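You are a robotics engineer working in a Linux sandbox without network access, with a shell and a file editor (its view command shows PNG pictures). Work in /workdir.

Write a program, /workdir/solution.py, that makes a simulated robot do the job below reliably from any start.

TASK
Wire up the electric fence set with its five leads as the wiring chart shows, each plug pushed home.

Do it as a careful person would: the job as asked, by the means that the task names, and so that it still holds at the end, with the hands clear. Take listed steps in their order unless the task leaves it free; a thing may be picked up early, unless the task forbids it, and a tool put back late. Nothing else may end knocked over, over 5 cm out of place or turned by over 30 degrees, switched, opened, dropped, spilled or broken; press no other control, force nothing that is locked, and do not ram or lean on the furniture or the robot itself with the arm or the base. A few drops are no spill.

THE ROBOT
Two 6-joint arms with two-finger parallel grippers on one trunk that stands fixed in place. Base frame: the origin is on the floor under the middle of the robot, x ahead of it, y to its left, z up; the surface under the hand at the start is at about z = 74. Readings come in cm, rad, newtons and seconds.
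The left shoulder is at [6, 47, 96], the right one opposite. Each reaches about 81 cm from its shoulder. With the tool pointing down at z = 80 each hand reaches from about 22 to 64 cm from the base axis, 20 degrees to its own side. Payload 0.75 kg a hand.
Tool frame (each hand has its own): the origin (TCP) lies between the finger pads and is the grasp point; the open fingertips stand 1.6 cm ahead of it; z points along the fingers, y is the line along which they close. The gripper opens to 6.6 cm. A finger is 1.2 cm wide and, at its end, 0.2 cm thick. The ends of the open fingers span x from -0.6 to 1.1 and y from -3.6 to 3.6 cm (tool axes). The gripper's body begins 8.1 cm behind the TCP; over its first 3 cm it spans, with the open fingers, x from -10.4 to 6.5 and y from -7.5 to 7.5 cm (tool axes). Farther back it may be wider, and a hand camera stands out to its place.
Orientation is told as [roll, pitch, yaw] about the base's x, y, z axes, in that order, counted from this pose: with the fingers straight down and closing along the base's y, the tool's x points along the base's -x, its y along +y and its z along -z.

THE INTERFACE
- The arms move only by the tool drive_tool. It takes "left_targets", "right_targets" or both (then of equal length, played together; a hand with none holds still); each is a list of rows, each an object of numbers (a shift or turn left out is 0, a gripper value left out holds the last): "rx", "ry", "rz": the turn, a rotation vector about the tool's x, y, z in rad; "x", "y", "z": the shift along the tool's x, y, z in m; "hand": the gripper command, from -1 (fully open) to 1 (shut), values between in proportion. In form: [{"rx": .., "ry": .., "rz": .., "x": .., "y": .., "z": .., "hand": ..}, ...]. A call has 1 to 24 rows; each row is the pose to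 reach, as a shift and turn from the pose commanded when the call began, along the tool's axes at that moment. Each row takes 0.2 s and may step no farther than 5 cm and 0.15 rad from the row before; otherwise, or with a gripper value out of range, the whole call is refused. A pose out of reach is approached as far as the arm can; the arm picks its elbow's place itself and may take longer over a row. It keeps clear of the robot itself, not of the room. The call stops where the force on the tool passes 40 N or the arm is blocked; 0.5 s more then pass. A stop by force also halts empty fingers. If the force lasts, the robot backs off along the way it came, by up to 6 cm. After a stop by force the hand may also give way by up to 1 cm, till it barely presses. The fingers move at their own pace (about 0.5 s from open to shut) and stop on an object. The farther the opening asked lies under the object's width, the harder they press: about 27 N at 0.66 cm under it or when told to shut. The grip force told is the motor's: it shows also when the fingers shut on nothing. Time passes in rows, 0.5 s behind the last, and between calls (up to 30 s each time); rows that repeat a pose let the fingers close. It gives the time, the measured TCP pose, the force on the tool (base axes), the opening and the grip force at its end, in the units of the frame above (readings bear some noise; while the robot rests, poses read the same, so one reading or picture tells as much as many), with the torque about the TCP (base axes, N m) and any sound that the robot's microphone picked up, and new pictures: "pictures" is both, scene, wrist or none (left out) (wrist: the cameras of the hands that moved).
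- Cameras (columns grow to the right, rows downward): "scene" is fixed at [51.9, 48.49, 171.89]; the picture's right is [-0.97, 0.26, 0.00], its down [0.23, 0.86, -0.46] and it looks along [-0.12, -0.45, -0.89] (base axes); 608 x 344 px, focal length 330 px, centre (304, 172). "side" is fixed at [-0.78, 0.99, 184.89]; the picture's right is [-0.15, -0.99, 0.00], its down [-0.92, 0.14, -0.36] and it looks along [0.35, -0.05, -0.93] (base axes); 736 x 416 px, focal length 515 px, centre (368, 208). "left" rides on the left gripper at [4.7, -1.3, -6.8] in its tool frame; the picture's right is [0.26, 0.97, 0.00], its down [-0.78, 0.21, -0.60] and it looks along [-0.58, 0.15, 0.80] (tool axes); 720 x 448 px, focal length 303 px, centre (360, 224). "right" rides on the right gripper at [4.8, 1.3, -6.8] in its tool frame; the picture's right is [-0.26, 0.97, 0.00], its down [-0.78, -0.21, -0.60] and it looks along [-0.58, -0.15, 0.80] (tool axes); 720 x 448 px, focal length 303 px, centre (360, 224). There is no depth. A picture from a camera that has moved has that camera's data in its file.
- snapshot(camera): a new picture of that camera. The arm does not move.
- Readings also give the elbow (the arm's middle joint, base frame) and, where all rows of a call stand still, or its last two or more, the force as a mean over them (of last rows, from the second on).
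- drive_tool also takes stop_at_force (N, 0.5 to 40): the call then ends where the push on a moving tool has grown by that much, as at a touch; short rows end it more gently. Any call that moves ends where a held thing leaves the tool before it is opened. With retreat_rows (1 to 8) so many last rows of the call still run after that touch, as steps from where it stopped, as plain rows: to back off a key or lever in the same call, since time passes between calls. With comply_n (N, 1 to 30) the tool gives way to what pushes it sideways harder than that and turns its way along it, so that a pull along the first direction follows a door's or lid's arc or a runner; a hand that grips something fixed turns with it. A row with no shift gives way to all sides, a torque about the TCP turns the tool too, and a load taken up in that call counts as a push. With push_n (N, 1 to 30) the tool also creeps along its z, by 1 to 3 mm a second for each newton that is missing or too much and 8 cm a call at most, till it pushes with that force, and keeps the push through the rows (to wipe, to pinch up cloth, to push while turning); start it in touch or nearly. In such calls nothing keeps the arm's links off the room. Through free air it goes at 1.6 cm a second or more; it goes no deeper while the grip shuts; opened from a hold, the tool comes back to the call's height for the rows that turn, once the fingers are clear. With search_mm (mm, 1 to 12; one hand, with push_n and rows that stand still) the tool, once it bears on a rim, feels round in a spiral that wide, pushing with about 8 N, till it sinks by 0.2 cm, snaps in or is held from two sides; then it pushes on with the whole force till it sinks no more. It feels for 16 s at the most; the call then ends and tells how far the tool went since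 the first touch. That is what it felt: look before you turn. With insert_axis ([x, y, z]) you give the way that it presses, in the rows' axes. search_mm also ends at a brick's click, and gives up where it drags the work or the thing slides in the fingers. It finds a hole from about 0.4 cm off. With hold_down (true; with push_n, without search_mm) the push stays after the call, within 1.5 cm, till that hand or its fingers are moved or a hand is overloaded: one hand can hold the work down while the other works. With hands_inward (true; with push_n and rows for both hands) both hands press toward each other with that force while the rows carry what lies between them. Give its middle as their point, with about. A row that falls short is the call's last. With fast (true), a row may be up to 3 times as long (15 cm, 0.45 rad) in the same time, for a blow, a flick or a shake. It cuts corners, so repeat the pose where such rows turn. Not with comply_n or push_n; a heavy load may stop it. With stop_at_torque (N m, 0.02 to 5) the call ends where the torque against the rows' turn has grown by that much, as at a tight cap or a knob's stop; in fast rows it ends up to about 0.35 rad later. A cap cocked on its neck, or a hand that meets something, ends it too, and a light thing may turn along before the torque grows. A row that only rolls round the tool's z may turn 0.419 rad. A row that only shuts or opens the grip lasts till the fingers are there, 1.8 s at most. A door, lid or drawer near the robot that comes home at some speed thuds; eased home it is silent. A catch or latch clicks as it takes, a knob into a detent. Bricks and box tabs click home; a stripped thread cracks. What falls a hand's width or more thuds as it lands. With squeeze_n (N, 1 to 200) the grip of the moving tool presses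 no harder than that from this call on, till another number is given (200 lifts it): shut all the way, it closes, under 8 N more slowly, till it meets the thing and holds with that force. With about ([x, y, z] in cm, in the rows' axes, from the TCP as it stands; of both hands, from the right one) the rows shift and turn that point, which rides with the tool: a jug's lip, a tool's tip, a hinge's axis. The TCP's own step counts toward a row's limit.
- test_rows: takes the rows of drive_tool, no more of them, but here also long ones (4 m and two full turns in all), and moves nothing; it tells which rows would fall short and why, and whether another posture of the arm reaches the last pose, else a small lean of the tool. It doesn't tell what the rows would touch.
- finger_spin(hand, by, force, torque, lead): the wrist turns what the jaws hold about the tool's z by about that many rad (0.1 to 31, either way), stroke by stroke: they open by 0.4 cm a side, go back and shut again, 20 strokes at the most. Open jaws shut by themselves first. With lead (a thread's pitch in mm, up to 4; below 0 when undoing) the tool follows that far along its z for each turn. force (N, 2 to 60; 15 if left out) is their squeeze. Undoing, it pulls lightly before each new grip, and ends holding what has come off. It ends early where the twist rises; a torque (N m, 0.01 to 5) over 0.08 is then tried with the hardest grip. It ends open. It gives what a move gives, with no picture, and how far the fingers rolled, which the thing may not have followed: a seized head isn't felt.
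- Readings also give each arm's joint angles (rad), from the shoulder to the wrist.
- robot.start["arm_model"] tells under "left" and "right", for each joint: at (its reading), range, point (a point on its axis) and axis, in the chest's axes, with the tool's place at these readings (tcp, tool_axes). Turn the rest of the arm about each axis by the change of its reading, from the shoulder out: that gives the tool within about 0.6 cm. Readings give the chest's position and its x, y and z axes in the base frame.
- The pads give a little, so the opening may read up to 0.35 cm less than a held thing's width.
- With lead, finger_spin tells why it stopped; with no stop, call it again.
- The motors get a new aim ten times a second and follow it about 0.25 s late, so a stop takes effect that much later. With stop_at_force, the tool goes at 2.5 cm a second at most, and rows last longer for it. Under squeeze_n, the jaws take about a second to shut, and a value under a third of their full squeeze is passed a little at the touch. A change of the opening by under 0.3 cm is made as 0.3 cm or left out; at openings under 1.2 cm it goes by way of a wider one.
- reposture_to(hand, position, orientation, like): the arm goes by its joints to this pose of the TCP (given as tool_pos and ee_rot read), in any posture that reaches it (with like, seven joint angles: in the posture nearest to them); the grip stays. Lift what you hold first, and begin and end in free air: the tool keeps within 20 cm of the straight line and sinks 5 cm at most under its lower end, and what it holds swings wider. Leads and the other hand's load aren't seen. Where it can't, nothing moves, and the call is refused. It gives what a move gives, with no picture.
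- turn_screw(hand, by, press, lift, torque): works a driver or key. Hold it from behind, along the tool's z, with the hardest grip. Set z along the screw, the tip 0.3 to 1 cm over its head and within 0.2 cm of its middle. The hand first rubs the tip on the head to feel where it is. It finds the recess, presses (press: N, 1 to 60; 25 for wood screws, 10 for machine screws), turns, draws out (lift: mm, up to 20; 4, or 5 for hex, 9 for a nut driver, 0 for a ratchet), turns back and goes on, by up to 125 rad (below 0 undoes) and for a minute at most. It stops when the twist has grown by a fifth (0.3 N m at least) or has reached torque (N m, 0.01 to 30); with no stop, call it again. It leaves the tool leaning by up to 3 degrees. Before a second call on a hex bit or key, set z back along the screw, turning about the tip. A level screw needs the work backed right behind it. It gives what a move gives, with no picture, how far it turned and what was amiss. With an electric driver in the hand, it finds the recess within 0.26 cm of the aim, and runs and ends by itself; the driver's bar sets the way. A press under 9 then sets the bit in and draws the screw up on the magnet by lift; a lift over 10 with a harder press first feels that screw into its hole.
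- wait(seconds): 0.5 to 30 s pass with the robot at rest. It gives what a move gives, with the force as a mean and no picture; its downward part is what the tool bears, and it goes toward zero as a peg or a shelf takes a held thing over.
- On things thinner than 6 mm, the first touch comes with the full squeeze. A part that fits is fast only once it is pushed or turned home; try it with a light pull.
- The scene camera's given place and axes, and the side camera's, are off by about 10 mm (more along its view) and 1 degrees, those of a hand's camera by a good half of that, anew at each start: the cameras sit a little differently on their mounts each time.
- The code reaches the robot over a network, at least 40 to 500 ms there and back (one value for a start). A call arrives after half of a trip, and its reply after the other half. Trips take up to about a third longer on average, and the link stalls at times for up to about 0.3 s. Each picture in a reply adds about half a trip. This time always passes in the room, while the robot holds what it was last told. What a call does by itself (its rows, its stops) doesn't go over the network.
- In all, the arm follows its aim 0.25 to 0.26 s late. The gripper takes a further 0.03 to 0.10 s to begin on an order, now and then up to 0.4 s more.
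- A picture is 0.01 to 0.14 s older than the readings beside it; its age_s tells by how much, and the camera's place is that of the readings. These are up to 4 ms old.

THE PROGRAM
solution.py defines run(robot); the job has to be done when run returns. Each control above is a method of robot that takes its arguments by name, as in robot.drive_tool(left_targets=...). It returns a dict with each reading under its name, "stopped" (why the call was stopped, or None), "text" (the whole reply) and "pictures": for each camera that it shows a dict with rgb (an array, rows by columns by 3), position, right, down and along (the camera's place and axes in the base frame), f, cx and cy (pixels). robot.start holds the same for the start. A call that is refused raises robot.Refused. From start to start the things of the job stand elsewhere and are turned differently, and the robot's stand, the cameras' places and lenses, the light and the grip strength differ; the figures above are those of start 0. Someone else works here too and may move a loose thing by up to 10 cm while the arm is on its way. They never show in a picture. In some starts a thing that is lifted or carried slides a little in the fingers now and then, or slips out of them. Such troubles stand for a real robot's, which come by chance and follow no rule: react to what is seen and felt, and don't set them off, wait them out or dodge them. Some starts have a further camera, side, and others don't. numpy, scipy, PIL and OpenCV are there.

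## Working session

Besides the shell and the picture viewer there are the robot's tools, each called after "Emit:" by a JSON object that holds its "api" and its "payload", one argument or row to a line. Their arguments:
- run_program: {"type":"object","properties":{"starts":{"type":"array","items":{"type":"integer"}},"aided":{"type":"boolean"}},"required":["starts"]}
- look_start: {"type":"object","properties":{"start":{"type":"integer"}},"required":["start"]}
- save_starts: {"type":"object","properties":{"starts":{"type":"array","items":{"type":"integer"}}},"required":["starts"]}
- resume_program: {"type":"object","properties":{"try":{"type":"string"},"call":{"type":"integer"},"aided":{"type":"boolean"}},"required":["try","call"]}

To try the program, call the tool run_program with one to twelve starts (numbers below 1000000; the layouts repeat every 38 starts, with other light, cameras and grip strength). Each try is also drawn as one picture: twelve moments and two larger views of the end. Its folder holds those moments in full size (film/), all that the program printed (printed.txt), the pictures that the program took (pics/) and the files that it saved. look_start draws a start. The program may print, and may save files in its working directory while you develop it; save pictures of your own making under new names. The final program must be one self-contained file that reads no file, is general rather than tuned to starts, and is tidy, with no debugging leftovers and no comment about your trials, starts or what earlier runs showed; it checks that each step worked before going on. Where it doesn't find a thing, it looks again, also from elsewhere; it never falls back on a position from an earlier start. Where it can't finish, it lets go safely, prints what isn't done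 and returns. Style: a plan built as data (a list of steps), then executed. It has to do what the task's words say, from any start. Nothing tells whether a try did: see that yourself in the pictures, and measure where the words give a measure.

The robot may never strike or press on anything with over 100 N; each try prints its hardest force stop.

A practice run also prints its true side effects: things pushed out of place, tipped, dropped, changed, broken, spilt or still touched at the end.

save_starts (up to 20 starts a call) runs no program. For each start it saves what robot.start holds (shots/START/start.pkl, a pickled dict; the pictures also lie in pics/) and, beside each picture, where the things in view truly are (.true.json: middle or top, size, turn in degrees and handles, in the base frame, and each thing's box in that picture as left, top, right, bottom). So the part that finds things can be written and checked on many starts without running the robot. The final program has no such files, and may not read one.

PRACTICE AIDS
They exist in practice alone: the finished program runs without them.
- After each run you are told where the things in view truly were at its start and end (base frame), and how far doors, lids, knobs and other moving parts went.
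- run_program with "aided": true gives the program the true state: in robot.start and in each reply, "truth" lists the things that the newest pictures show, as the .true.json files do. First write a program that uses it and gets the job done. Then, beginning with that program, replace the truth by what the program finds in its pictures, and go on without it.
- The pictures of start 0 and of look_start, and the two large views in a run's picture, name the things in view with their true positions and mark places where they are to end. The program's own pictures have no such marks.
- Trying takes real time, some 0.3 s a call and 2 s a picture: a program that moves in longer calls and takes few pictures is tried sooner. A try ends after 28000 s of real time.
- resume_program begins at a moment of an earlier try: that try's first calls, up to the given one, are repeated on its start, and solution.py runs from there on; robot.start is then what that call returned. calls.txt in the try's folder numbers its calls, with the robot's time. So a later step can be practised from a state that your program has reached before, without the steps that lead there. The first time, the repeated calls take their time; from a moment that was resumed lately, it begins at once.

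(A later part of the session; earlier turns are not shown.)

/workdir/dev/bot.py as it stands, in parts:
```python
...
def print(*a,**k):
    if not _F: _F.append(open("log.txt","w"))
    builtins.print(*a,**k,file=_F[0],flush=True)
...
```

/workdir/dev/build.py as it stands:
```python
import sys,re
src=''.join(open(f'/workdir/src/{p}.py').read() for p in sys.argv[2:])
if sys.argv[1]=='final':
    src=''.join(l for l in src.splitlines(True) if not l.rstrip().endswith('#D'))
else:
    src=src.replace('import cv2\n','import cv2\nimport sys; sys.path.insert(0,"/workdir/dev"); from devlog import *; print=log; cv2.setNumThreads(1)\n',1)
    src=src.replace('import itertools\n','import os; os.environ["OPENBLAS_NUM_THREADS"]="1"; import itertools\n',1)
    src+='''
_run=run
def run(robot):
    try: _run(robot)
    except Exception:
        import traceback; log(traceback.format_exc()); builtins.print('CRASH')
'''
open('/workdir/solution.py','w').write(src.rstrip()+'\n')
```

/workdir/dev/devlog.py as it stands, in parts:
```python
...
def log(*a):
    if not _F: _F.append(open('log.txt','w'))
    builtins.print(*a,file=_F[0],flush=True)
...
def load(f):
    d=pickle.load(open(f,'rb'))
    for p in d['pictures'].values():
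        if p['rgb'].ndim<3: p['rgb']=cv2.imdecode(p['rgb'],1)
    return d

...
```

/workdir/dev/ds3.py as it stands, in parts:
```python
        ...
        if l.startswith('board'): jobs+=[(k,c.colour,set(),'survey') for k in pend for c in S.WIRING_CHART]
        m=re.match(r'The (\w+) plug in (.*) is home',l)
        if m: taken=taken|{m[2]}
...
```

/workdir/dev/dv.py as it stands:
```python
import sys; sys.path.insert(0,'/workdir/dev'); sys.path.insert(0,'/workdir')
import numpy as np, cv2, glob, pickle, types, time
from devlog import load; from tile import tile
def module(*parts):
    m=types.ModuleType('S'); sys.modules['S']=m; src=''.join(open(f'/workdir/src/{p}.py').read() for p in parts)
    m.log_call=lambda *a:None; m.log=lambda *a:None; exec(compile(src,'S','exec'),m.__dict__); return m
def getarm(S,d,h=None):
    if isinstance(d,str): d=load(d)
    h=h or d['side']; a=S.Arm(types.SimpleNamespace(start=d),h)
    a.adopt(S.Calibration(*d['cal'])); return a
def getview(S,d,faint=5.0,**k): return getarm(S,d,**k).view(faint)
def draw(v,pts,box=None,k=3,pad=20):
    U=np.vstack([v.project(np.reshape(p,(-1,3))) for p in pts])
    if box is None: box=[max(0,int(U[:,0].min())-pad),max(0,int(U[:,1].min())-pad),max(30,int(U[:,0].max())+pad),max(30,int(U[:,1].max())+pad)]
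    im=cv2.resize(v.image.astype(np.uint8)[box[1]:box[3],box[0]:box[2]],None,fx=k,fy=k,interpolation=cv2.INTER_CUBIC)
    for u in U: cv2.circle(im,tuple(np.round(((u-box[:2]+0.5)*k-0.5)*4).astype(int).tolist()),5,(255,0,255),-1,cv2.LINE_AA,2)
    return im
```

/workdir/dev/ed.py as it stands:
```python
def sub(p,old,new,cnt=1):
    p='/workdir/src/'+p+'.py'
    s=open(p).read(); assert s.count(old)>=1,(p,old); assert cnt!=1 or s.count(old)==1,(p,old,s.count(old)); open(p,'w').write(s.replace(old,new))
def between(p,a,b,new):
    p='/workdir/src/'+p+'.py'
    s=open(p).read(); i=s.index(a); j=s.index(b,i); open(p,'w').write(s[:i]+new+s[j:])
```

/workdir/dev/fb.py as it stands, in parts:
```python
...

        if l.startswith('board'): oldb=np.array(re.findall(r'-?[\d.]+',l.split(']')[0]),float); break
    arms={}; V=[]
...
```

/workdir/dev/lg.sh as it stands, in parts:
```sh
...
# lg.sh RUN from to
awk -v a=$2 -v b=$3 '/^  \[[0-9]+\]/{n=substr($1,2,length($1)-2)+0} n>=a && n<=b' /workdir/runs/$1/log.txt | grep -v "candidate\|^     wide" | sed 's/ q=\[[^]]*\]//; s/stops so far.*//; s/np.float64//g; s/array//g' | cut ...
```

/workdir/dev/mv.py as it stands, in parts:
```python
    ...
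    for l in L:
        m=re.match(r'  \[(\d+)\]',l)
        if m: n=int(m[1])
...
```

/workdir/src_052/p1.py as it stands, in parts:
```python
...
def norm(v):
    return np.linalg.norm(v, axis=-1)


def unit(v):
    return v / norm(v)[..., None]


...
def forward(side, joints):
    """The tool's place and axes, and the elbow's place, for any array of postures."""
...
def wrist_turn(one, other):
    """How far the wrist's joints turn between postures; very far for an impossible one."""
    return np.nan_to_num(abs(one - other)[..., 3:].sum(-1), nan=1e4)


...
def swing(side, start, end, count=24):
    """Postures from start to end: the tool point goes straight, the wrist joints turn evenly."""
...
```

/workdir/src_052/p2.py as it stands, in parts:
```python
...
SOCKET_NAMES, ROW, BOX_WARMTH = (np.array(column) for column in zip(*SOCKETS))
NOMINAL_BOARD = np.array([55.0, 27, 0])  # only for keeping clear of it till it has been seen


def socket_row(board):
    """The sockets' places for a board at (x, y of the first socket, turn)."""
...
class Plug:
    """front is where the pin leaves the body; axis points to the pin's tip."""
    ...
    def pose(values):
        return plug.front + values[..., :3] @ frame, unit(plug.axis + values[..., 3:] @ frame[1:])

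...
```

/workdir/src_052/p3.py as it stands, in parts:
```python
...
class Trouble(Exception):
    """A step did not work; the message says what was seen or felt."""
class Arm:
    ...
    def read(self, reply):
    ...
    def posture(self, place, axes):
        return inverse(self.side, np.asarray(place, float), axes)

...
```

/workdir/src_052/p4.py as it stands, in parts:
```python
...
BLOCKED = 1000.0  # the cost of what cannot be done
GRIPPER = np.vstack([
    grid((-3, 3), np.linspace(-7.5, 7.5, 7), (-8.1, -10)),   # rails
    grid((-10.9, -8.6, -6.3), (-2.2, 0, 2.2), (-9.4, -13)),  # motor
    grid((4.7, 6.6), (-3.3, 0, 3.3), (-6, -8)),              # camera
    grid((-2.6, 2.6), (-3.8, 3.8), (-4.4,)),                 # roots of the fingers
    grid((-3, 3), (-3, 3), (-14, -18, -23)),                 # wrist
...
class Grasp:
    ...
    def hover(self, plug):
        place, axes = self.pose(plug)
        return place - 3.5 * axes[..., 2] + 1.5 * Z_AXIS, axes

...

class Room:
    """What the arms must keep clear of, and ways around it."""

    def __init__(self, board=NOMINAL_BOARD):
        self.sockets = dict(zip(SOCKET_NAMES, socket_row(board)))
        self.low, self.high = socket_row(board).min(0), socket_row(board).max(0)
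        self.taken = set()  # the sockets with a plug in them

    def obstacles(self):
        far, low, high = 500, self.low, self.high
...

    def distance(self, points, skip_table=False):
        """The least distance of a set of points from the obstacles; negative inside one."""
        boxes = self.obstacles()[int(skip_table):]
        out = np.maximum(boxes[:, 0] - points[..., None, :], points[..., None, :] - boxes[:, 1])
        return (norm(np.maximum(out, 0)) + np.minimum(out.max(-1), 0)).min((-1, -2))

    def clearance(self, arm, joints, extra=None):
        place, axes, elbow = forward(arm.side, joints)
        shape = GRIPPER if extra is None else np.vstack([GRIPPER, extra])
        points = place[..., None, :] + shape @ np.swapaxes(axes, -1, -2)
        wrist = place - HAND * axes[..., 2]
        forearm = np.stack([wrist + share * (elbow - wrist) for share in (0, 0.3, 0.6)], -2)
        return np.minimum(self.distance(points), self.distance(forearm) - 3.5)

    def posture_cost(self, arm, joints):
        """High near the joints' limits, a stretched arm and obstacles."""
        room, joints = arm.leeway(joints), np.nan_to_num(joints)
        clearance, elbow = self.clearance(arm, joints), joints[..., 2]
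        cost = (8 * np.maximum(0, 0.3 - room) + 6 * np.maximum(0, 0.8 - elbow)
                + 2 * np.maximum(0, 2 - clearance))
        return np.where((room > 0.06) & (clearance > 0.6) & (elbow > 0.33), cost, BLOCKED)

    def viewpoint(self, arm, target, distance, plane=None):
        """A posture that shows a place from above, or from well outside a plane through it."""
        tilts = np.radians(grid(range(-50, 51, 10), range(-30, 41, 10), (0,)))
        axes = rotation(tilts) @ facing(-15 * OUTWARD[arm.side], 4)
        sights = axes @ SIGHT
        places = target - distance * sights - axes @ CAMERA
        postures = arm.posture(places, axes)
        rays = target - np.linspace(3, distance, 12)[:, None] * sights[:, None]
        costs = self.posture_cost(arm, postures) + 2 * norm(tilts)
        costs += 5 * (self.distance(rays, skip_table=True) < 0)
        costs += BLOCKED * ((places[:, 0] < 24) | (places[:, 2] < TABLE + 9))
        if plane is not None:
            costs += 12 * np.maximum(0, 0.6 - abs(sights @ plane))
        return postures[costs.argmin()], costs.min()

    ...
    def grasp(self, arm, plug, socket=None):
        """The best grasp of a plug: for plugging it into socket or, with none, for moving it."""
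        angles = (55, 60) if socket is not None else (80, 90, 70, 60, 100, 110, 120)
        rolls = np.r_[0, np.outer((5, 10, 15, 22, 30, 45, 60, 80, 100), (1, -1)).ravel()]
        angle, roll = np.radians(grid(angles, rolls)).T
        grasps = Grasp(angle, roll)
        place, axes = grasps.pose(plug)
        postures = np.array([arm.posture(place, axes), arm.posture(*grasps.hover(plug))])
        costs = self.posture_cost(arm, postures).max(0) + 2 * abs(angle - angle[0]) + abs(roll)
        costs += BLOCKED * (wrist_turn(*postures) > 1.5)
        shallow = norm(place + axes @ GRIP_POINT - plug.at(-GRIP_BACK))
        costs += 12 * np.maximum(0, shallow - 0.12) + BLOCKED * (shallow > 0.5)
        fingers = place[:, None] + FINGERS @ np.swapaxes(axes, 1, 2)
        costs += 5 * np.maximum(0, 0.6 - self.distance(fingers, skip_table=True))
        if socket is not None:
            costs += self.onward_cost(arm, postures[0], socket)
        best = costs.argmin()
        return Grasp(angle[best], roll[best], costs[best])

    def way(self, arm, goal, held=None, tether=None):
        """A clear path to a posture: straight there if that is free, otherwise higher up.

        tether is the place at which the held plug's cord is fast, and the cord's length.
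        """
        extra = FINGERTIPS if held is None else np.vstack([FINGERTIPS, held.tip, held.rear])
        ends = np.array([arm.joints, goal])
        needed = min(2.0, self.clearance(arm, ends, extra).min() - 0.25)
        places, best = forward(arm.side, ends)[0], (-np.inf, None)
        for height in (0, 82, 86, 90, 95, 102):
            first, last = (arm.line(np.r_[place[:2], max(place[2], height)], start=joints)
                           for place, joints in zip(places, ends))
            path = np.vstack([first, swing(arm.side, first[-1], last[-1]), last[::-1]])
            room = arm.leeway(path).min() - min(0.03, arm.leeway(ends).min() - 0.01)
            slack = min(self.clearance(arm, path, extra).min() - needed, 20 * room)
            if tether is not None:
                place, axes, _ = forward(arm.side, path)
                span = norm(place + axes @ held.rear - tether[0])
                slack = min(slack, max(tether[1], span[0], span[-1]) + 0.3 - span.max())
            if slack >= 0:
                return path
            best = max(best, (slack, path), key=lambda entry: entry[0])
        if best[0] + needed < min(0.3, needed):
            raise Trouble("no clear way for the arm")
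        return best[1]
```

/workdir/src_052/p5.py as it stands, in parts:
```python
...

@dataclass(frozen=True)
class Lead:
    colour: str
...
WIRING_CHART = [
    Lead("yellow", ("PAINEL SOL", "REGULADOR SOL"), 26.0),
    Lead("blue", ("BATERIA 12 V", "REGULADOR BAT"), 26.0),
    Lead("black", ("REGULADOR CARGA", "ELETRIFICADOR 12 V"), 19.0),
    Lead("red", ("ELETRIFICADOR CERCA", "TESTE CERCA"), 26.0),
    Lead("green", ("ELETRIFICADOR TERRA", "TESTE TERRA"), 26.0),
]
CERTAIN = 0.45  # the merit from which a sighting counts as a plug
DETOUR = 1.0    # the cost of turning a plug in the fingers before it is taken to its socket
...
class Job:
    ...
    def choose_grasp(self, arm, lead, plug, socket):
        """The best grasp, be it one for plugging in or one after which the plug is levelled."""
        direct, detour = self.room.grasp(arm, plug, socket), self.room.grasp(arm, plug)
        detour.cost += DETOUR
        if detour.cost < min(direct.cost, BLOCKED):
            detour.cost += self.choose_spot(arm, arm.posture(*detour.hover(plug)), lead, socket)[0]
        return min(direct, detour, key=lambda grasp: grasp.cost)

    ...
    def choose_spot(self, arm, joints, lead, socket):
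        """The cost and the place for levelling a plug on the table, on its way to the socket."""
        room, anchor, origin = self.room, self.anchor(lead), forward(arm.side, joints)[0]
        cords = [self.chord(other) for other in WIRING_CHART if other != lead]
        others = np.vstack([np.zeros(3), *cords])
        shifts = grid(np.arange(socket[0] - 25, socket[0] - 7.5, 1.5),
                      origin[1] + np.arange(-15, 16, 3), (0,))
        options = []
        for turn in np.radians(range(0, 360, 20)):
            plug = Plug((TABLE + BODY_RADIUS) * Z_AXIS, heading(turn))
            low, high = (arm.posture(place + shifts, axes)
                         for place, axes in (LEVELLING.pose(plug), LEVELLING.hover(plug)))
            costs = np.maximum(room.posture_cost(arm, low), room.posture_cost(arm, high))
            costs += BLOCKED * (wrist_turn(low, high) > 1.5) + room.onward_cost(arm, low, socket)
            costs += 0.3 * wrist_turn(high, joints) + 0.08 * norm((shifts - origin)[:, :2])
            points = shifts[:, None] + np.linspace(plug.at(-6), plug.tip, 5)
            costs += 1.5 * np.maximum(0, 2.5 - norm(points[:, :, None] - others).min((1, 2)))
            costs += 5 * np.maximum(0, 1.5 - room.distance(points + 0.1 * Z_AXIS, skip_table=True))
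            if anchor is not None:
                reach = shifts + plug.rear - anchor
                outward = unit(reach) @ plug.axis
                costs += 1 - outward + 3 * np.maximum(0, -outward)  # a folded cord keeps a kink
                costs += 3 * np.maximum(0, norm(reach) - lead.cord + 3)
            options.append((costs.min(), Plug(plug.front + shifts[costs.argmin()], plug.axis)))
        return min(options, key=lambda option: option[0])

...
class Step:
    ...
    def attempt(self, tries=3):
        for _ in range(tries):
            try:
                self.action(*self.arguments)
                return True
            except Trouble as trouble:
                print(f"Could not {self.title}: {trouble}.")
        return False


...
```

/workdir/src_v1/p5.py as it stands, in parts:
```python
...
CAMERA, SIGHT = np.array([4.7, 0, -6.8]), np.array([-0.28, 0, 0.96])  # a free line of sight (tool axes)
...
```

```bash
cd /workdir && grep "^  \[51[2-7]\]" runs/052_start134/log.txt | cut -c1-170; grep "^  \[44[3-8]\]" runs/052_start137/log.txt | cut -c1-170; cd dev; python - <<'EOF'
from dv import *
d=load('../runs/052_start134/d/0514.pkl'); print(d['text'])
S=module('p1','p2','p3','p4','p5')
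for run,n in (('052_start134',514),('052_start137',445)):
    T=np.loadtxt(f'../runs/{run}/tab.txt')
    for k in (n-1,n):
        r=T[T[:,0]==k][0]; print(k,'q',r[3:9],'aim',r[9:15],'elbow',S.forward('left',r[3:9])[2],'wrist',S.forward('left',r[3:9])[0]-20*S.forward('left',r[3:9])[1][:,2])
EOF
grep -l "was blocked" ../runs/0[345]*/log.txt
```

```text
  [512] t=976 l n=8 p=[37.86  2.13 85.16] e=[-0.21 -0.18  0.55] F=[-7  6  2] w=1.25 q=[0.7  0.92 0.99 0.77 1.45 0.23]   
  [513] t=978 l n=3 p=[37.95  2.02 85.22] e=[-0.08 -0.12  0.82] F=[-6  5  1] w=1.25 q=[0.7  0.92 0.99 0.78 1.44 0.23] PIC  
  [514] t=983 l n=19 p=[36.18 -0.32 82.59] e=[4.84 1.61 1.78] F=[ 5 -2  0] w=2.77 q=[0.85 0.67 1.48 0.69 0.73 1.39] PIC stopped in row 15 (left hand): the arm was blocked
  [515] t=984 l n=1 p=[36.26 -0.29 82.63] e=[0.08 0.03 0.04] F=[ 5 -3  0] w=2.77 q=[0.85 0.67 1.47 0.69 0.73 1.39]   
  [516] t=986 l n=3 p=[36.28 -0.3  82.65] e=[0.1  0.02 0.06] F=[ 6 -3  0] w=2.77 q=[0.85 0.67 1.47 0.69 0.73 1.39]   stops so far: 1
  [517] t=988 l n=6 p=[36.39  3.07 89.94] e=[-0.4  -0.13 -1.4 ] F=[ 5 -6 -3] w=2.77 q=[0.8  0.49 1.53 0.62 0.88 1.5 ]   
  [443] t=854 l n=9 p=[39.71  5.62 83.49] e=[-0.29 -0.02  0.41] F=[-6  4  2] w=1.26 q=[ 0.59  0.88  1.2   0.92  1.36 -0.04]   
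  [444] t=856 l n=3 p=[39.82  5.56 83.53] e=[-0.06 -0.1   0.79] F=[-4  2  2] w=1.26 q=[ 0.59  0.88  1.2   0.92  1.36 -0.04] PIC  
  [445] t=862 l n=21 p=[38.39  2.55 82.66] e=[5.68 2.64 3.8 ] F=[ 5  0 -1] w=2.77 q=[0.81 0.63 1.55 0.63 0.66 1.52] PIC stopped in row 17 (left hand): the arm was blocked
  [446] t=863 l n=1 p=[38.37  2.53 82.69] e=[-0.02 -0.02  0.04] F=[5 0 0] w=2.77 q=[0.81 0.63 1.55 0.63 0.66 1.52]   
  [447] t=864 l n=3 p=[38.39  2.52 82.7 ] e=[-0.   -0.03  0.05] F=[ 5 -1 -1] w=2.77 q=[0.81 0.63 1.55 0.64 0.66 1.52]   stops so far: 1
  [448] t=866 l n=6 p=[38.02  5.43 90.17] e=[-0.39 -0.47 -1.31] F=[ 6 -5 -2] w=2.77 q=[0.76 0.45 1.58 0.56 0.83 1.64]   
t: 983.0
left_tool_pos: [35.58, -0.38, 81.99]
left_ee_rot: [-0.271, 0.468, 0.858]
left_wrist_force: [5.0, -1.5, -0.3]
left_ft_torque: [-0.08, 0.36, -1.28]
left_gripper_width: 2.77
left_finger_force: 0.0
left_joint angles: [0.874, 0.681, 0.0, 1.468, 0.621, 0.724, 1.379]
left_elbow: [21.11, 29.01, 115.6]
right_tool_pos: [34.13, -50.48, 104.19]
right_ee_rot: [-0.003, -0.03, -0.002]
right_wrist_force: [0.1, 1.4, 1.1]
right_ft_torque: [-0.02, 0.16, 0.01]
right_gripper_width: 2.57
right_finger_force: 0.0
right_joint angles: [-0.124, -0.265, 0.0, 1.915, 0.0, 1.464, -0.122]
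right_elbow: [3.91, -46.7, 126.5]
left joints allow a turn about the tool's z of: [4.363, -1.571]
chest position: [0.01, -0.02, 95.99]
chest axes: [[1.0, 0.0, -0.0002], [0.0, 1.0, 0.0001], [0.0002, -0.0001, 1.0]]
stops so far: 1
stopped in row 15 (left hand): the arm was blocked; the commanded pose is now the measured one
513 q [0.7  0.92 0.99 0.78 1.44 0.23] aim [0.7  0.94 0.98 0.77 1.45 0.23] elbow [ 27.05  29.32 109.44] wrist [48.7  11.14 99.41]
514 q [0.85 0.67 1.48 0.69 0.73 1.39] aim [0.98 0.63 1.62 0.69 0.5  2.14] elbow [ 21.41  29.39 115.71] wrist [37.96 10.47 99.33]
444 q [ 0.59  0.88  1.2   0.92  1.36 -0.04] aim [ 0.59  0.9   1.19  0.92  1.36 -0.04] elbow [ 28.39  31.98 110.46] wrist [50.18 17.36 95.92]
445 q [0.81 0.63 1.55 0.63 0.66 1.52] aim [0.96 0.65 1.66 0.63 0.44 2.3 ] elbow [ 21.49  30.77 116.8 ] wrist [38.53 12.9  99.76]
../runs/052_start134/log.txt
../runs/052_start137/log.txt
```

```bash
cd /workdir/dev; python - <<'EOF'
from dv import *
for run,n in (('052_start134',514),('052_start137',445)):
    T=np.loadtxt(f'../runs/{run}/tab.txt')
    for k in range(n-2,n+4):
        r=T[T[:,0]==k][0]; print(k,'F',r[15:18],'T',r[18:21])
EOF
grep -n "^51[3-6]\b\|^ *51[3-6][ :.]" ../runs/052_start134/calls.txt | cut -c1-300; head -3 ../runs/052_start134/calls.txt | cut -c1-200; cat exp.py
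```

```text
512 F [-7.   5.9  1.8] T [ 0.1   0.09 -0.08]
513 F [-6.2  5.2  0.6] T [ 0.06  0.06 -0.09]
514 F [ 5.  -1.5 -0.3] T [-0.08  0.36 -1.28]
515 F [ 5.  -2.6 -0.2] T [-0.02  0.26 -1.18]
516 F [ 5.5 -3.   0.3] T [-0.07  0.23 -1.12]
517 F [ 4.9 -6.2 -2.8] T [-0.07 -0.09  0.06]
443 F [-6.3  4.2  2. ] T [ 0.03  0.09 -0.14]
444 F [-3.5  2.2  2.1] T [ 0.02  0.07 -0.15]
445 F [ 5.3 -0.1 -1.3] T [-0.05  0.14 -1.13]
446 F [ 4.8 -0.2 -0.5] T [-0.1   0.09 -1.05]
447 F [ 5.2 -0.9 -1.1] T [-0.12  0.05 -0.91]
448 F [ 5.6 -5.3 -1.9] T [-0.09 -0.14  0.1 ]
513:513 977.5 s drive_tool
514:514 983.0 s drive_tool
515:515 984.2 s drive_tool
516:516 985.6 s drive_tool
1 2.0 s drive_tool
2 3.5 s drive_tool
3 6.1 s drive_tool
# exp.py RUN N side < body : builds solution.py for a resume at call N
import sys,glob,subprocess
run,n,side=sys.argv[1],int(sys.argv[2]),sys.argv[3]
f=[f for f in sorted(glob.glob(f'/workdir/runs/{run}/d/*.pkl')) if int(f[-8:-4])<=n][-1]
body=''.join('    '+l for l in sys.stdin)
open('/workdir/src/x_exp.py','w').write(f'''

def run(robot):
    d=load("{f}"); st=robot.start; st["pictures"]=dict.fromkeys(OUTWARD,d["pictures"]["{side}"]); job=Job(robot); st["pictures"]=dict(); arm=job.arms["{side}"]; arm.adopt(Calibration(*d["cal"]))
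    arm.aim=arm.joints+JOINT_PLAY*np.clip(arm.joint_step(arm.joints,-Z_AXIS,np.zeros(3))/0.01,-1,1)
    def say(*a): log(*a); builtins.print(*a)
    def state(*a): say(*a,"t %.1f"%arm.reply["t"],arm.place,arm.force,arm.opening,[l for l in arm.reply["text"].split(chr(10)) if l and not l.startswith(("t:","left_","right_","chest","left joints","right joints","pictures","stops"))])
    state("begin")
{body}''')
subprocess.run('python /workdir/dev/build.py dev p1 p2 p3 p4 p5 x_exp',shell=True)
```

```bash
cd /workdir/dev; cat > ar.py <<'EOF'
# how near the gripper comes to the arches of finished leads
from dv import *
import re,collections
S=module('p1','p2','p3','p4','p5'); norm=S.norm
stat=collections.defaultdict(list)
for run in sorted(r for g in sys.argv[1].split() for r in glob.glob('../runs/'+g)):
    L=open(run+'/log.txt').read().split('\n'); T=np.loadtxt(run+'/tab.txt'); T={int(r[0]):r for r in T}
    taken=set(); boxes=[]; phase='look'; prev={}
    for l in L:
        if l.startswith('board'): room=S.Room(np.array(re.findall(r'-?[\d.]+',l.split(']')[0]),float))
        m=re.match(r'The (\w+) plug in (.*) is home',l)
        if m:
            taken.add(m[2]); phase='look'
            boxes=[(np.minimum(*P)-[0.5,0,0],np.maximum(*P)+[0.5,0,14]) for P in ([room.sockets[n] for n in lead.sockets] for lead in S.WIRING_CHART if set(lead.sockets)<=taken)]
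        if l.startswith('plug in'): phase='size'
        if l.startswith('grasp'): phase='pick'
        if l.startswith('     wide') and phase=='pick' or l.startswith('   ring'): phase='insert' if l.startswith('   ring') else phase
        if l.startswith('Could not'): phase='look'
        m=re.match(r'  \[(\d+)\]',l)
        if m:
            r=T[int(m[1])]; side='left' if r[1] else 'right'; q=r[3:9]; q0=prev.get(side,q); prev[side]=q
            if boxes:
                B=np.array(boxes); ds=[]
                for Q in (q[None],S.swing(side,q0,q,12) if abs(q-q0).max()>0.3 else q[None]):
                    p,a,_=S.forward(side,Q); pts=(p[:,None]+S.GRIPPER@np.swapaxes(a,1,2)).reshape(-1,3)
                    out=np.maximum(B[:,0]-pts[:,None],pts[:,None]-B[:,1]); d=(norm(np.maximum(out,0))+np.minimum(out.max(-1),0)).min()
                    B2=B.copy(); B2[:,1,0]+=30; out=np.maximum(B2[:,0]-pts[:,None],pts[:,None]-B2[:,1]); d2=(norm(np.maximum(out,0))+np.minimum(out.max(-1),0)).min()
                    ds.append(d2)
                stat[phase].append((*ds,run[8:],int(m[1]),abs(r[20])))
for k,v in stat.items():
    a=np.array([x[:2] for x in v]); print(k,len(v),'ends <0,<1,<2,<3:',[(a[:,0]<t).sum() for t in (0,1,2,3)],'paths',[(a[:,1]<t).sum() for t in (0,1,2,3)])
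    print('   ',[(round(x[0],1),round(x[1],1),x[2],x[3],round(x[4],1)) for x in sorted(v,key=lambda x:x[1])[:10]])
EOF
python ar.py '050_* 051_* 052_*' | sed 's/np.float64//g; s/np.int64//g'
```

```text
look 1025 ends <0,<1,<2,<3: [(0), (0), (0), (0)] paths [(0), (0), (0), (0)]
    [((19.8), (3.0), '052_start117', 540, (0.0)), ((22.8), (4.0), '052_start137', 449, (0.0)), ((4.2), (4.2), '051_start19', 383, (0.1)), ((17.7), (4.2), '051_start19', 384, (0.0)), ((19.9), (4.6), '052_start118', 547, (0.0)), ((18.7), (4.6), '050_start33', 519, (0.0)), ((23.2), (4.9), '052_start134', 518, (0.0)), ((5.4), (5.4), '052_start117', 451, (0.1)), ((23.0), (5.4), '052_start117', 452, (0.0)), ((5.4), (5.4), '052_start117', 313, (0.1))]
size 508 ends <0,<1,<2,<3: [(38), (128), (173), (198)] paths [(38), (133), (181), (206)]
    [((-4.7), (-4.7), '052_start134', 512, (0.1)), ((-4.6), (-4.6), '052_start134', 513, (0.1)), ((-4.6), (-4.6), '052_start137', 444, (0.2)), ((-4.5), (-4.5), '052_start137', 443, (0.1)), ((-4.5), (-4.5), '052_start114', 523, (0.0)), ((-4.4), (-4.4), '052_start114', 522, (0.1)), ((-4.3), (-4.3), '052_start144', 552, (0.0)), ((-4.2), (-4.2), '052_start144', 551, (0.0)), ((-4.1), (-4.1), '051_start21', 488, (0.0)), ((-4.1), (-4.1), '051_start21', 487, (0.0))]
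pick 6353 ends <0,<1,<2,<3: [(100), (250), (449), (724)] paths [(188), (360), (600), (902)]
    [((2.9), (-5.3), '052_start137', 445, (1.1)), ((4.5), (-4.6), '052_start134', 514, (1.3)), ((14.7), (-4.5), '052_start114', 524, (0.1)), ((-4.1), (-4.3), '052_start126', 489, (0.0)), ((6.5), (-4.3), '052_start144', 553, (0.1)), ((13.2), (-4.1), '051_start21', 489, (0.0)), ((-3.3), (-3.8), '050_start33', 430, (0.0)), ((-2.5), (-3.6), '050_start5', 312, (0.0)), ((-3.1), (-3.2), '050_start5', 430, (0.0)), ((14.0), (-3.2), '051_start35', 274, (0.0))]
insert 10489 ends <0,<1,<2,<3: [(0), (83), (1087), (3019)] paths [(0), (83), (1087), (3019)]
    [((0.3), (0.3), '051_start19', 358, (0.1)), ((0.4), (0.4), '051_start19', 359, (0.0)), ((0.4), (0.4), '051_start19', 377, (0.1)), ((0.4), (0.4), '051_start19', 379, (0.1)), ((0.4), (0.4), '052_start117', 444, (0.0)), ((0.4), (0.4), '052_start117', 443, (0.1)), ((0.4), (0.4), '051_start19', 376, (0.2)), ((0.4), (0.4), '051_start19', 375, (0.0)), ((0.4), (0.4), '051_start19', 378, (0.1)), ((0.4), (0.4), '052_start117', 441, (0.1))]
```

```bash
cd /workdir/dev; python - <<'EOF'
from ed import *
# the chart moves up to the board's section
s=open('/workdir/src/p5.py').read()
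i=s.index('@dataclass(frozen=True)\nclass Lead'); j=s.index('CERTAIN = 0.45')
chart=s[i:j]; s=s[:i].rstrip('\n')+'\n\n'+s[j:]; open('/workdir/src/p5.py','w').write(s)
sub('p2','''NOMINAL_BOARD = np.array([55.0, 27, 0])  # only for keeping clear of it till it has been seen

''','''NOMINAL_BOARD = np.array([55.0, 27, 0])  # only for keeping clear of it till it has been seen


'''+chart+'\n')
sub('p4','''class Room:
''','''def box_distance(points, boxes):
    """The least distance of a set of points from some boxes; negative inside one."""
    out = np.maximum(boxes[:, 0] - points[..., None, :], points[..., None, :] - boxes[:, 1])
    return (norm(np.maximum(out, 0)) + np.minimum(out.max(-1), 0)).min((-1, -2), initial=np.inf)


class Room:
''')
between('p4','    def distance(self, points, skip_table=False):','    def clearance(self','''    def distance(self, points, skip_table=False):
        return box_distance(points, self.obstacles()[int(skip_table):])

    def snag(self, arm, joints):
        """How far the gripper reaches in where the arching cord of a finished lead may hook it."""
        ends = np.reshape([[self.sockets[name] for name in lead.sockets] for lead in WIRING_CHART
                           if self.taken.issuperset(lead.sockets)], (-1, 2, 3))
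        arches = np.stack([ends.min(1) - [3, 1.5, 0], ends.max(1) + [30, 1.5, 16]], 1)
        place, axes, _ = forward(arm.side, np.nan_to_num(joints))
        points = place[..., None, :] + GRIPPER @ np.swapaxes(axes, -1, -2)
        return np.maximum(0, -box_distance(points, arches))

''')
sub('p4','''        costs = self.posture_cost(arm, postures) + 2 * norm(tilts)
''','''        costs = self.posture_cost(arm, postures) + 2 * self.snag(arm, postures) + 2 * norm(tilts)
''')
sub('p4','''        costs += BLOCKED * (wrist_turn(*postures) > 1.5)
''','''        costs += BLOCKED * (wrist_turn(*postures) > 1.5) + 0.7 * self.snag(arm, postures).max(0)
''')
sub('p5','''            costs += 0.3 * wrist_turn(high, joints) + 0.08 * norm((shifts - origin)[:, :2])
''','''            costs += 0.3 * wrist_turn(high, joints) + 0.08 * norm((shifts - origin)[:, :2])
            costs += 0.7 * room.snag(arm, low)
''')
sub('p4','''        places, best = forward(arm.side, ends)[0], (-np.inf, None)
''','''        places, options = forward(arm.side, ends)[0], []
''')
between('p4','''            if slack >= 0:
                return path''','''        return best[1]''','''            snag = self.snag(arm, path).max() - self.snag(arm, ends).max()
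            if slack >= 0 and snag < 0.5:
                return path
            options.append((min(slack, 0), -snag, path))
        slack, _, path = max(options, key=lambda option: option[:2])
        if slack + needed < min(0.3, needed):
            raise Trouble("no clear way for the arm")
''')
sub('p4','        return best[1]','        return path')
EOF
sed -n '/^SOCKET_NAMES/,/^def socket_row/p' ../src/p2.py; head -8 ../src/p5.py
cat > ar2.py <<'EOF'
# replay of viewpoints and grasps with and without the arches
from dv import *
import re,collections
S=module('p1','p2','p3','p4','p5'); norm=S.norm
snag=S.Room.snag; nos=lambda s,a,j:np.zeros(np.shape(j)[:-1])
vec=lambda s:np.array(re.findall(r'-?\d+\.?\d*',s),float)
VP=[];GR=[]
for run in sorted(r for g in sys.argv[1].split() for r in glob.glob('../runs/'+g)):
    L=open(run+'/log.txt').read().split('\n'); job=S.Job.__new__(S.Job); job.loose={l:[] for l in S.WIRING_CHART}
    for l in L:
        m=re.match(r'  \[(\d+)\].*PIC',l)
        if m: n=int(m[1])
        if l.startswith('board'): job.room=room=S.Room(vec(l.split(']')[0]))
        m=re.match(r'The (\w+) plug in (.*) is home',l)
        if m: room.taken.add(m[2])
        if l.startswith('found'): nf=n
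        m=re.match(r'plug in (\w+) (.*) (left|right) ',l)
        if m: lead=[x for x in S.WIRING_CHART if x.colour==m[1]][0]; name=m[2]; cam=getview(S,f'{run}/d/{nf:04d}.pkl').place
        m=re.match(r'   sized \[(.*?)\] \[(.*?)\]',l)
        if m and len(room.taken)>1:
            mid,ax=vec(m[1]),S.unit(vec(m[2])); plug=S.Plug(mid+ax*S.BODY_LENGTH/2,ax,1,cam); arm=getarm(S,f'{run}/d/{n:04d}.pkl'); r=[];g=[]
            for f in (nos,snag):
                S.Room.snag=f; q,c=room.viewpoint(arm,mid,22,plug.plane); r+=[snag(room,arm,q),abs(S.forward(arm.side,q)[1]@S.SIGHT@plug.plane)]
                k=job.choose_grasp(arm,lead,plug,room.sockets[name]); g+=[snag(room,arm,np.array([arm.posture(*k.pose(plug)),arm.posture(*k.hover(plug))])).max(),np.degrees(k.angle),np.degrees(k.roll),k.cost]
            VP.append(r); GR.append(g)
            if g[0]>1.5 or g[1:3]!=g[5:7]: print(run[8:],n,lead.colour,mid,ax,'grasp',np.round(g,1),flush=True)
VP=np.array(VP); print(len(VP),'viewpoint snag>1.5',(VP[:,[0,2]]>1.5).sum(0),'max',VP[:,[0,2]].max(0),'plane<0.5',(VP[:,[1,3]]<0.5).sum(0),'<0.4',(VP[:,[1,3]]<0.4).sum(0),'min',VP[:,[1,3]].min(0))
EOF
python ar2.py '050_* 051_* 052_*'
```

```text
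SOCKET_NAMES, ROW, BOX_WARMTH = (np.array(column) for column in zip(*SOCKETS))
NOMINAL_BOARD = np.array([55.0, 27, 0])  # only for keeping clear of it till it has been seen


@dataclass(frozen=True)
class Lead:
    colour: str
    sockets: tuple
    cord: float  # how far the cord reaches between the boots without pulling


WIRING_CHART = [
    Lead("yellow", ("PAINEL SOL", "REGULADOR SOL"), 26.0),
    Lead("blue", ("BATERIA 12 V", "REGULADOR BAT"), 26.0),
    Lead("black", ("REGULADOR CARGA", "ELETRIFICADOR 12 V"), 19.0),
    Lead("red", ("ELETRIFICADOR CERCA", "TESTE CERCA"), 26.0),
    Lead("green", ("ELETRIFICADOR TERRA", "TESTE TERRA"), 26.0),
]


def socket_row(board):
# -------------------------------------------------------------------------------------- the job

CERTAIN = 0.45  # the merit from which a sighting counts as a plug
DETOUR = 1.0    # the cost of turning a plug in the fingers before it is taken to its socket
ENTERED = 0.9   # how deep a pin slides into its hole at the least before it has to be pushed
# The looks at a socket, the second closer: how far off it may be, and the standpoints of the
# pin's tip to try (before it, beside it, above it).
LOOKS_AT_SOCKET = [((0.4, 0.4, 0.3), ((5, 2.6, 1.2), (7, 3, 1), (5, -2.2, 1.2), (3.5, 2.6, 1.8))),
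050_start1 360 red [ 37.98 -32.92  74.89] [-0.88 -0.44 -0.15] grasp [ 2.7 80.   0.   3.4  0.  90.  15.   4.2]
050_start1 501 blue [36.4  26.23 74.89] [-0.86  0.48 -0.15] grasp [ 0.6 80.   0.   3.5  0.  80.  -5.   3.5]
050_start10 322 green [ 37.52 -20.58  74.92] [-0.72  0.67 -0.16] grasp [ 0.3 80.   0.   3.7  0.  80.  -5.   3.8]
050_start10 449 blue [38.69 22.26 74.9 ] [-0.79  0.59 -0.15] grasp [ 2.2 80.   0.   3.6  0.  90.  -5.   4.2]
050_start13 298 red [ 44.12 -43.15  74.9 ] [-0.86 -0.49 -0.15] grasp [ 2.8 80.   0.   3.5  0.  90.  10.   4.4]
050_start13 418 black [ 46.72 -22.27  76.32] [-0.75 -0.42 -0.51] grasp [ 0.3 55.  10.   1.1  0.  55.  15.   1.1]
050_start16 368 red [ 39.97 -48.39  74.98] [-0.76 -0.62 -0.17] grasp [ 2.6 80.   5.   3.9  0.9 80.  22.   4.9]
050_start16 610 blue [33.59 -8.69 74.97] [-0.93 -0.33 -0.17] grasp [ 1.9 60.   0.   3.5  0.  80.   0.   4.3]
050_start2 358 blue [38.84 22.33 74.93] [-0.76  0.63 -0.16] grasp [ 2.2 80.   0.   3.6  0.  90.  -5.   4.1]
050_start25 317 green [ 38.64 -19.96  74.86] [-0.71  0.69 -0.14] grasp [ 1.7 80.   0.   3.8  0.1 90.   0.   4.3]
050_start31 347 yellow [46.68  9.04 74.74] [-0.38 -0.92 -0.11] grasp [  1.1  90.   10.    8.3   0.4 100.   10.    8.7]
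050_start31 476 red [ 41.5  -32.65  74.86] [-0.93 -0.35 -0.14] grasp [ 2.5 80.   0.   3.6  0.1 90.   5.   4.1]
050_start33 429 green [ 43.22 -21.39  75.02] [-0.77  0.61 -0.18] grasp [ 5.8 60.   0.   3.5  0.  90.   0.   4.1]
050_start33 623 blue [37.66 17.03 74.91] [-0.94  0.31 -0.16] grasp [ 2.1 60.   0.   4.   0.  80.   0.   4.1]
050_start5 311 blue [37.25 16.52 74.95] [-0.79  0.59 -0.17] grasp [  4.9  60.    0.    3.6   0.   80.  -10.    4. ]
050_start5 429 red [ 35.75 -42.4   75.02] [-0.92 -0.36 -0.18] grasp [ 0.5 80.   0.   3.6  0.  80.  10.   3.8]
050_start7 424 red [ 47.92 -42.51  74.9 ] [-0.91 -0.39 -0.15] grasp [ 1.8 80.   0.   3.7  0.  90.   0.   4.1]
050_start8 404 red [ 45.72 -34.01  74.99] [-0.7  -0.69 -0.18] grasp [ 1.  80.  15.   3.9  0.2 80.  22.   4.1]
050_start8 522 blue [41.96 26.15 74.88] [-0.88  0.46 -0.15] grasp [  1.2  80.    0.    3.5   0.   80.  -15.    3.7]
050_start8 645 black [ 47.29 -11.43  76.6 ] [-0.75 -0.32 -0.58] grasp [ 0.7 55.   0.   0.8  0.  60.   0.   0.9]
051_start17 291 blue [39.03 22.27 74.94] [-0.77  0.62 -0.16] grasp [  2.5  80.    0.    3.6   0.   90.  -10.    4.2]
051_start17 411 red [ 38.64 -39.88  74.89] [-0.79 -0.59 -0.15] grasp [ 2.4 80.   0.   3.3  1.  80.  15.   4.3]
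051_start18 383 red [ 37.79 -32.17  74.74] [-0.9  -0.42 -0.11] grasp [ 2.4 80.   0.   3.5  0.  90.   5.   4. ]
051_start18 499 blue [35.48 25.8  74.71] [-0.89  0.44 -0.11] grasp [ 0.5 80.   0.   3.4  0.  80.  -5.   3.5]
051_start19 627 red [ 44.31 -42.19  74.93] [-0.84 -0.52 -0.16] grasp [ 2.8 80.   0.   3.6  0.6 90.   5.   4.5]
051_start21 313 red [ 37.09 -27.53  74.85] [-0.89 -0.43 -0.14] grasp [ 1.6 80.   0.   3.5  0.  90.   0.   3.8]
051_start24 309 blue [38.57 22.38 74.91] [-0.8   0.57 -0.16] grasp [  2.4  80.    0.    3.6   0.   90.  -10.    4.3]
051_start24 437 red [ 39.49 -39.14  75.01] [-0.74 -0.65 -0.18] grasp [ 1.5 80.   5.   3.6  0.  80.  22.   3.9]
051_start26 332 red [ 44.71 -38.68  74.86] [-0.79 -0.59 -0.14] grasp [ 2.9 80.   5.   3.6  0.1 90.  15.   4.3]
051_start26 459 blue [38.8  18.66 74.69] [-0.91  0.41  0.01] grasp [ 0.8 80.   0.   3.9  0.2 80.  -5.   4.2]
051_start27 583 black [38.89 -0.52 75.12] [-0.96  0.19 -0.21] grasp [  0.4  60.  -10.    4.1   0.1  60.  -15.    4.3]
051_start29 352 red [ 43.88 -39.94  75.03] [-0.73 -0.65 -0.19] grasp [ 1.7 80.   0.   3.4  0.  80.  22.   3.9]
051_start29 473 blue [42.08 20.83 74.77] [-0.87  0.49 -0.12] grasp [ 1.9 80.   0.   3.7  0.  90.   0.   4.2]
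051_start29 585 black [ 46.05 -17.37  76.43] [-0.74 -0.4  -0.54] grasp [ 0.5 55.   5.   1.   0.  55.  10.   1. ]
051_start32 419 red [ 44.6  -39.47  74.73] [-0.7  -0.7  -0.11] grasp [  1.5  90.    5.    4.1   0.  110.   -5.    5.4]
051_start32 536 blue [40.21 19.91 74.69] [-0.9   0.43 -0.08] grasp [  1.2  80.    0.    3.8   0.   80.  -10.    4. ]
051_start34 337 red [ 39.38 -38.07  74.87] [-0.84 -0.52 -0.15] grasp [ 2.9 80.   0.   3.5  0.  90.  15.   4.4]
051_start34 460 blue [38.7  23.07 74.86] [-0.8   0.58 -0.14] grasp [  2.6  80.    0.    3.6   0.   90.  -10.    4.2]
051_start34 599 black [ 41.49 -18.53  76.35] [-0.67 -0.53 -0.52] grasp [ 0.6 55.  10.   1.   0.  55.  15.   1. ]
051_start35 459 red [ 36.53 -27.22  74.7 ] [-0.93 -0.36 -0.1 ] grasp [ 1.8 80.   0.   3.4  0.  90.   0.   3.8]
052_start114 576 red [ 34.86 -17.16  75.03] [-0.88  0.44 -0.19] grasp [ 1.2 60.   0.   2.7  0.  80.   0.   3.4]
052_start117 373 red [ 37.74 -37.79  74.91] [-0.89 -0.42 -0.16] grasp [ 2.8 80.   0.   3.5  0.  90.  15.   4.6]
052_start118 378 blue [39.06 23.86 74.89] [-0.69  0.71 -0.15] grasp [ 1.5 80.  -5.   3.6  0.  90.  -5.   4. ]
052_start118 510 black [38.82 -2.56 75.03] [-0.97 -0.17 -0.19] grasp [  0.7  90.    0.    5.    0.   90.  -10.    5.1]
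052_start118 676 red [ 40.43 -38.98  74.69] [-0.64 -0.76 -0.09] grasp [  0.6  90.   10.    4.7   0.1 110.   -5.    5.3]
052_start120 244 blue [ 37.75 -11.09  74.87] [-0.85 -0.5  -0.15] grasp [ 0.2 80.   0.   4.1  0.  80.   5.   4.3]
052_start120 514 green [ 41.26 -28.22  74.92] [-0.36  0.92 -0.16] grasp [  1.5  60.  -15.    4.    0.   90.  -10.    5. ]
052_start120 634 black [ 41.27 -27.63  75.82] [-0.73 -0.57 -0.38] grasp [ 0.6 60.  15.   1.9  0.  60.  22.   2.1]
052_start123 364 red [ 41.34 -41.25  74.69] [-0.27 -0.96  0.03] grasp [  1.4  90.   10.    6.    0.1 120.    5.    7.1]
052_start123 641 black [ 38.49 -15.61  75.48] [-0.92 -0.26 -0.3 ] grasp [ 0.3 60.   0.   1.1  0.  60.   5.   1.1]
052_start126 287 red [ 40.01 -48.7   75.09] [-0.65 -0.73 -0.2 ] grasp [ 0.9 90.   0.   3.2  0.4 90.  -5.   3.7]
052_start126 488 blue [38.38 21.35 74.97] [-0.83  0.53 -0.17] grasp [ 6.5 60.   0.   3.6  0.  90.  -5.   4.2]
052_start128 661 black [47.27  6.82 74.69] [-0.75  0.66  0.06] grasp [   4.1  100.   -22.  1022.3    4.1  100.   -22.  1025.2]
052_start134 322 red [ 37.93 -43.59  74.87] [-0.87 -0.47 -0.15] grasp [ 2.2 80.   0.   3.5  0.9 80.  15.   4.6]
052_start134 581 blue [35.09 -5.38 74.69] [-0.87 -0.49  0.01] grasp [ 1.1 80.  -5.   4.7  0.  90.   0.   4.9]
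052_start136 462 blue [38.14 22.41 74.88] [-0.85  0.51 -0.15] grasp [ 1.9 80.   0.   3.3  0.1 90.   0.   4. ]
052_start137 363 red [ 39.34 -39.08  74.8 ] [-0.78 -0.62 -0.13] grasp [ 3.1 80.   0.   3.4  1.5 80.  15.   4.8]
052_start144 377 red [ 40.74 -39.89  75.06] [-0.64 -0.75 -0.19] grasp [ 0.9 80.  15.   3.7  0.1 80.  22.   3.9]
303 viewpoint snag>1.5 [34  0] max [6.98 0.72] plane<0.5 [64 74] <0.4 [12 20] min [0.33 0.31]
```

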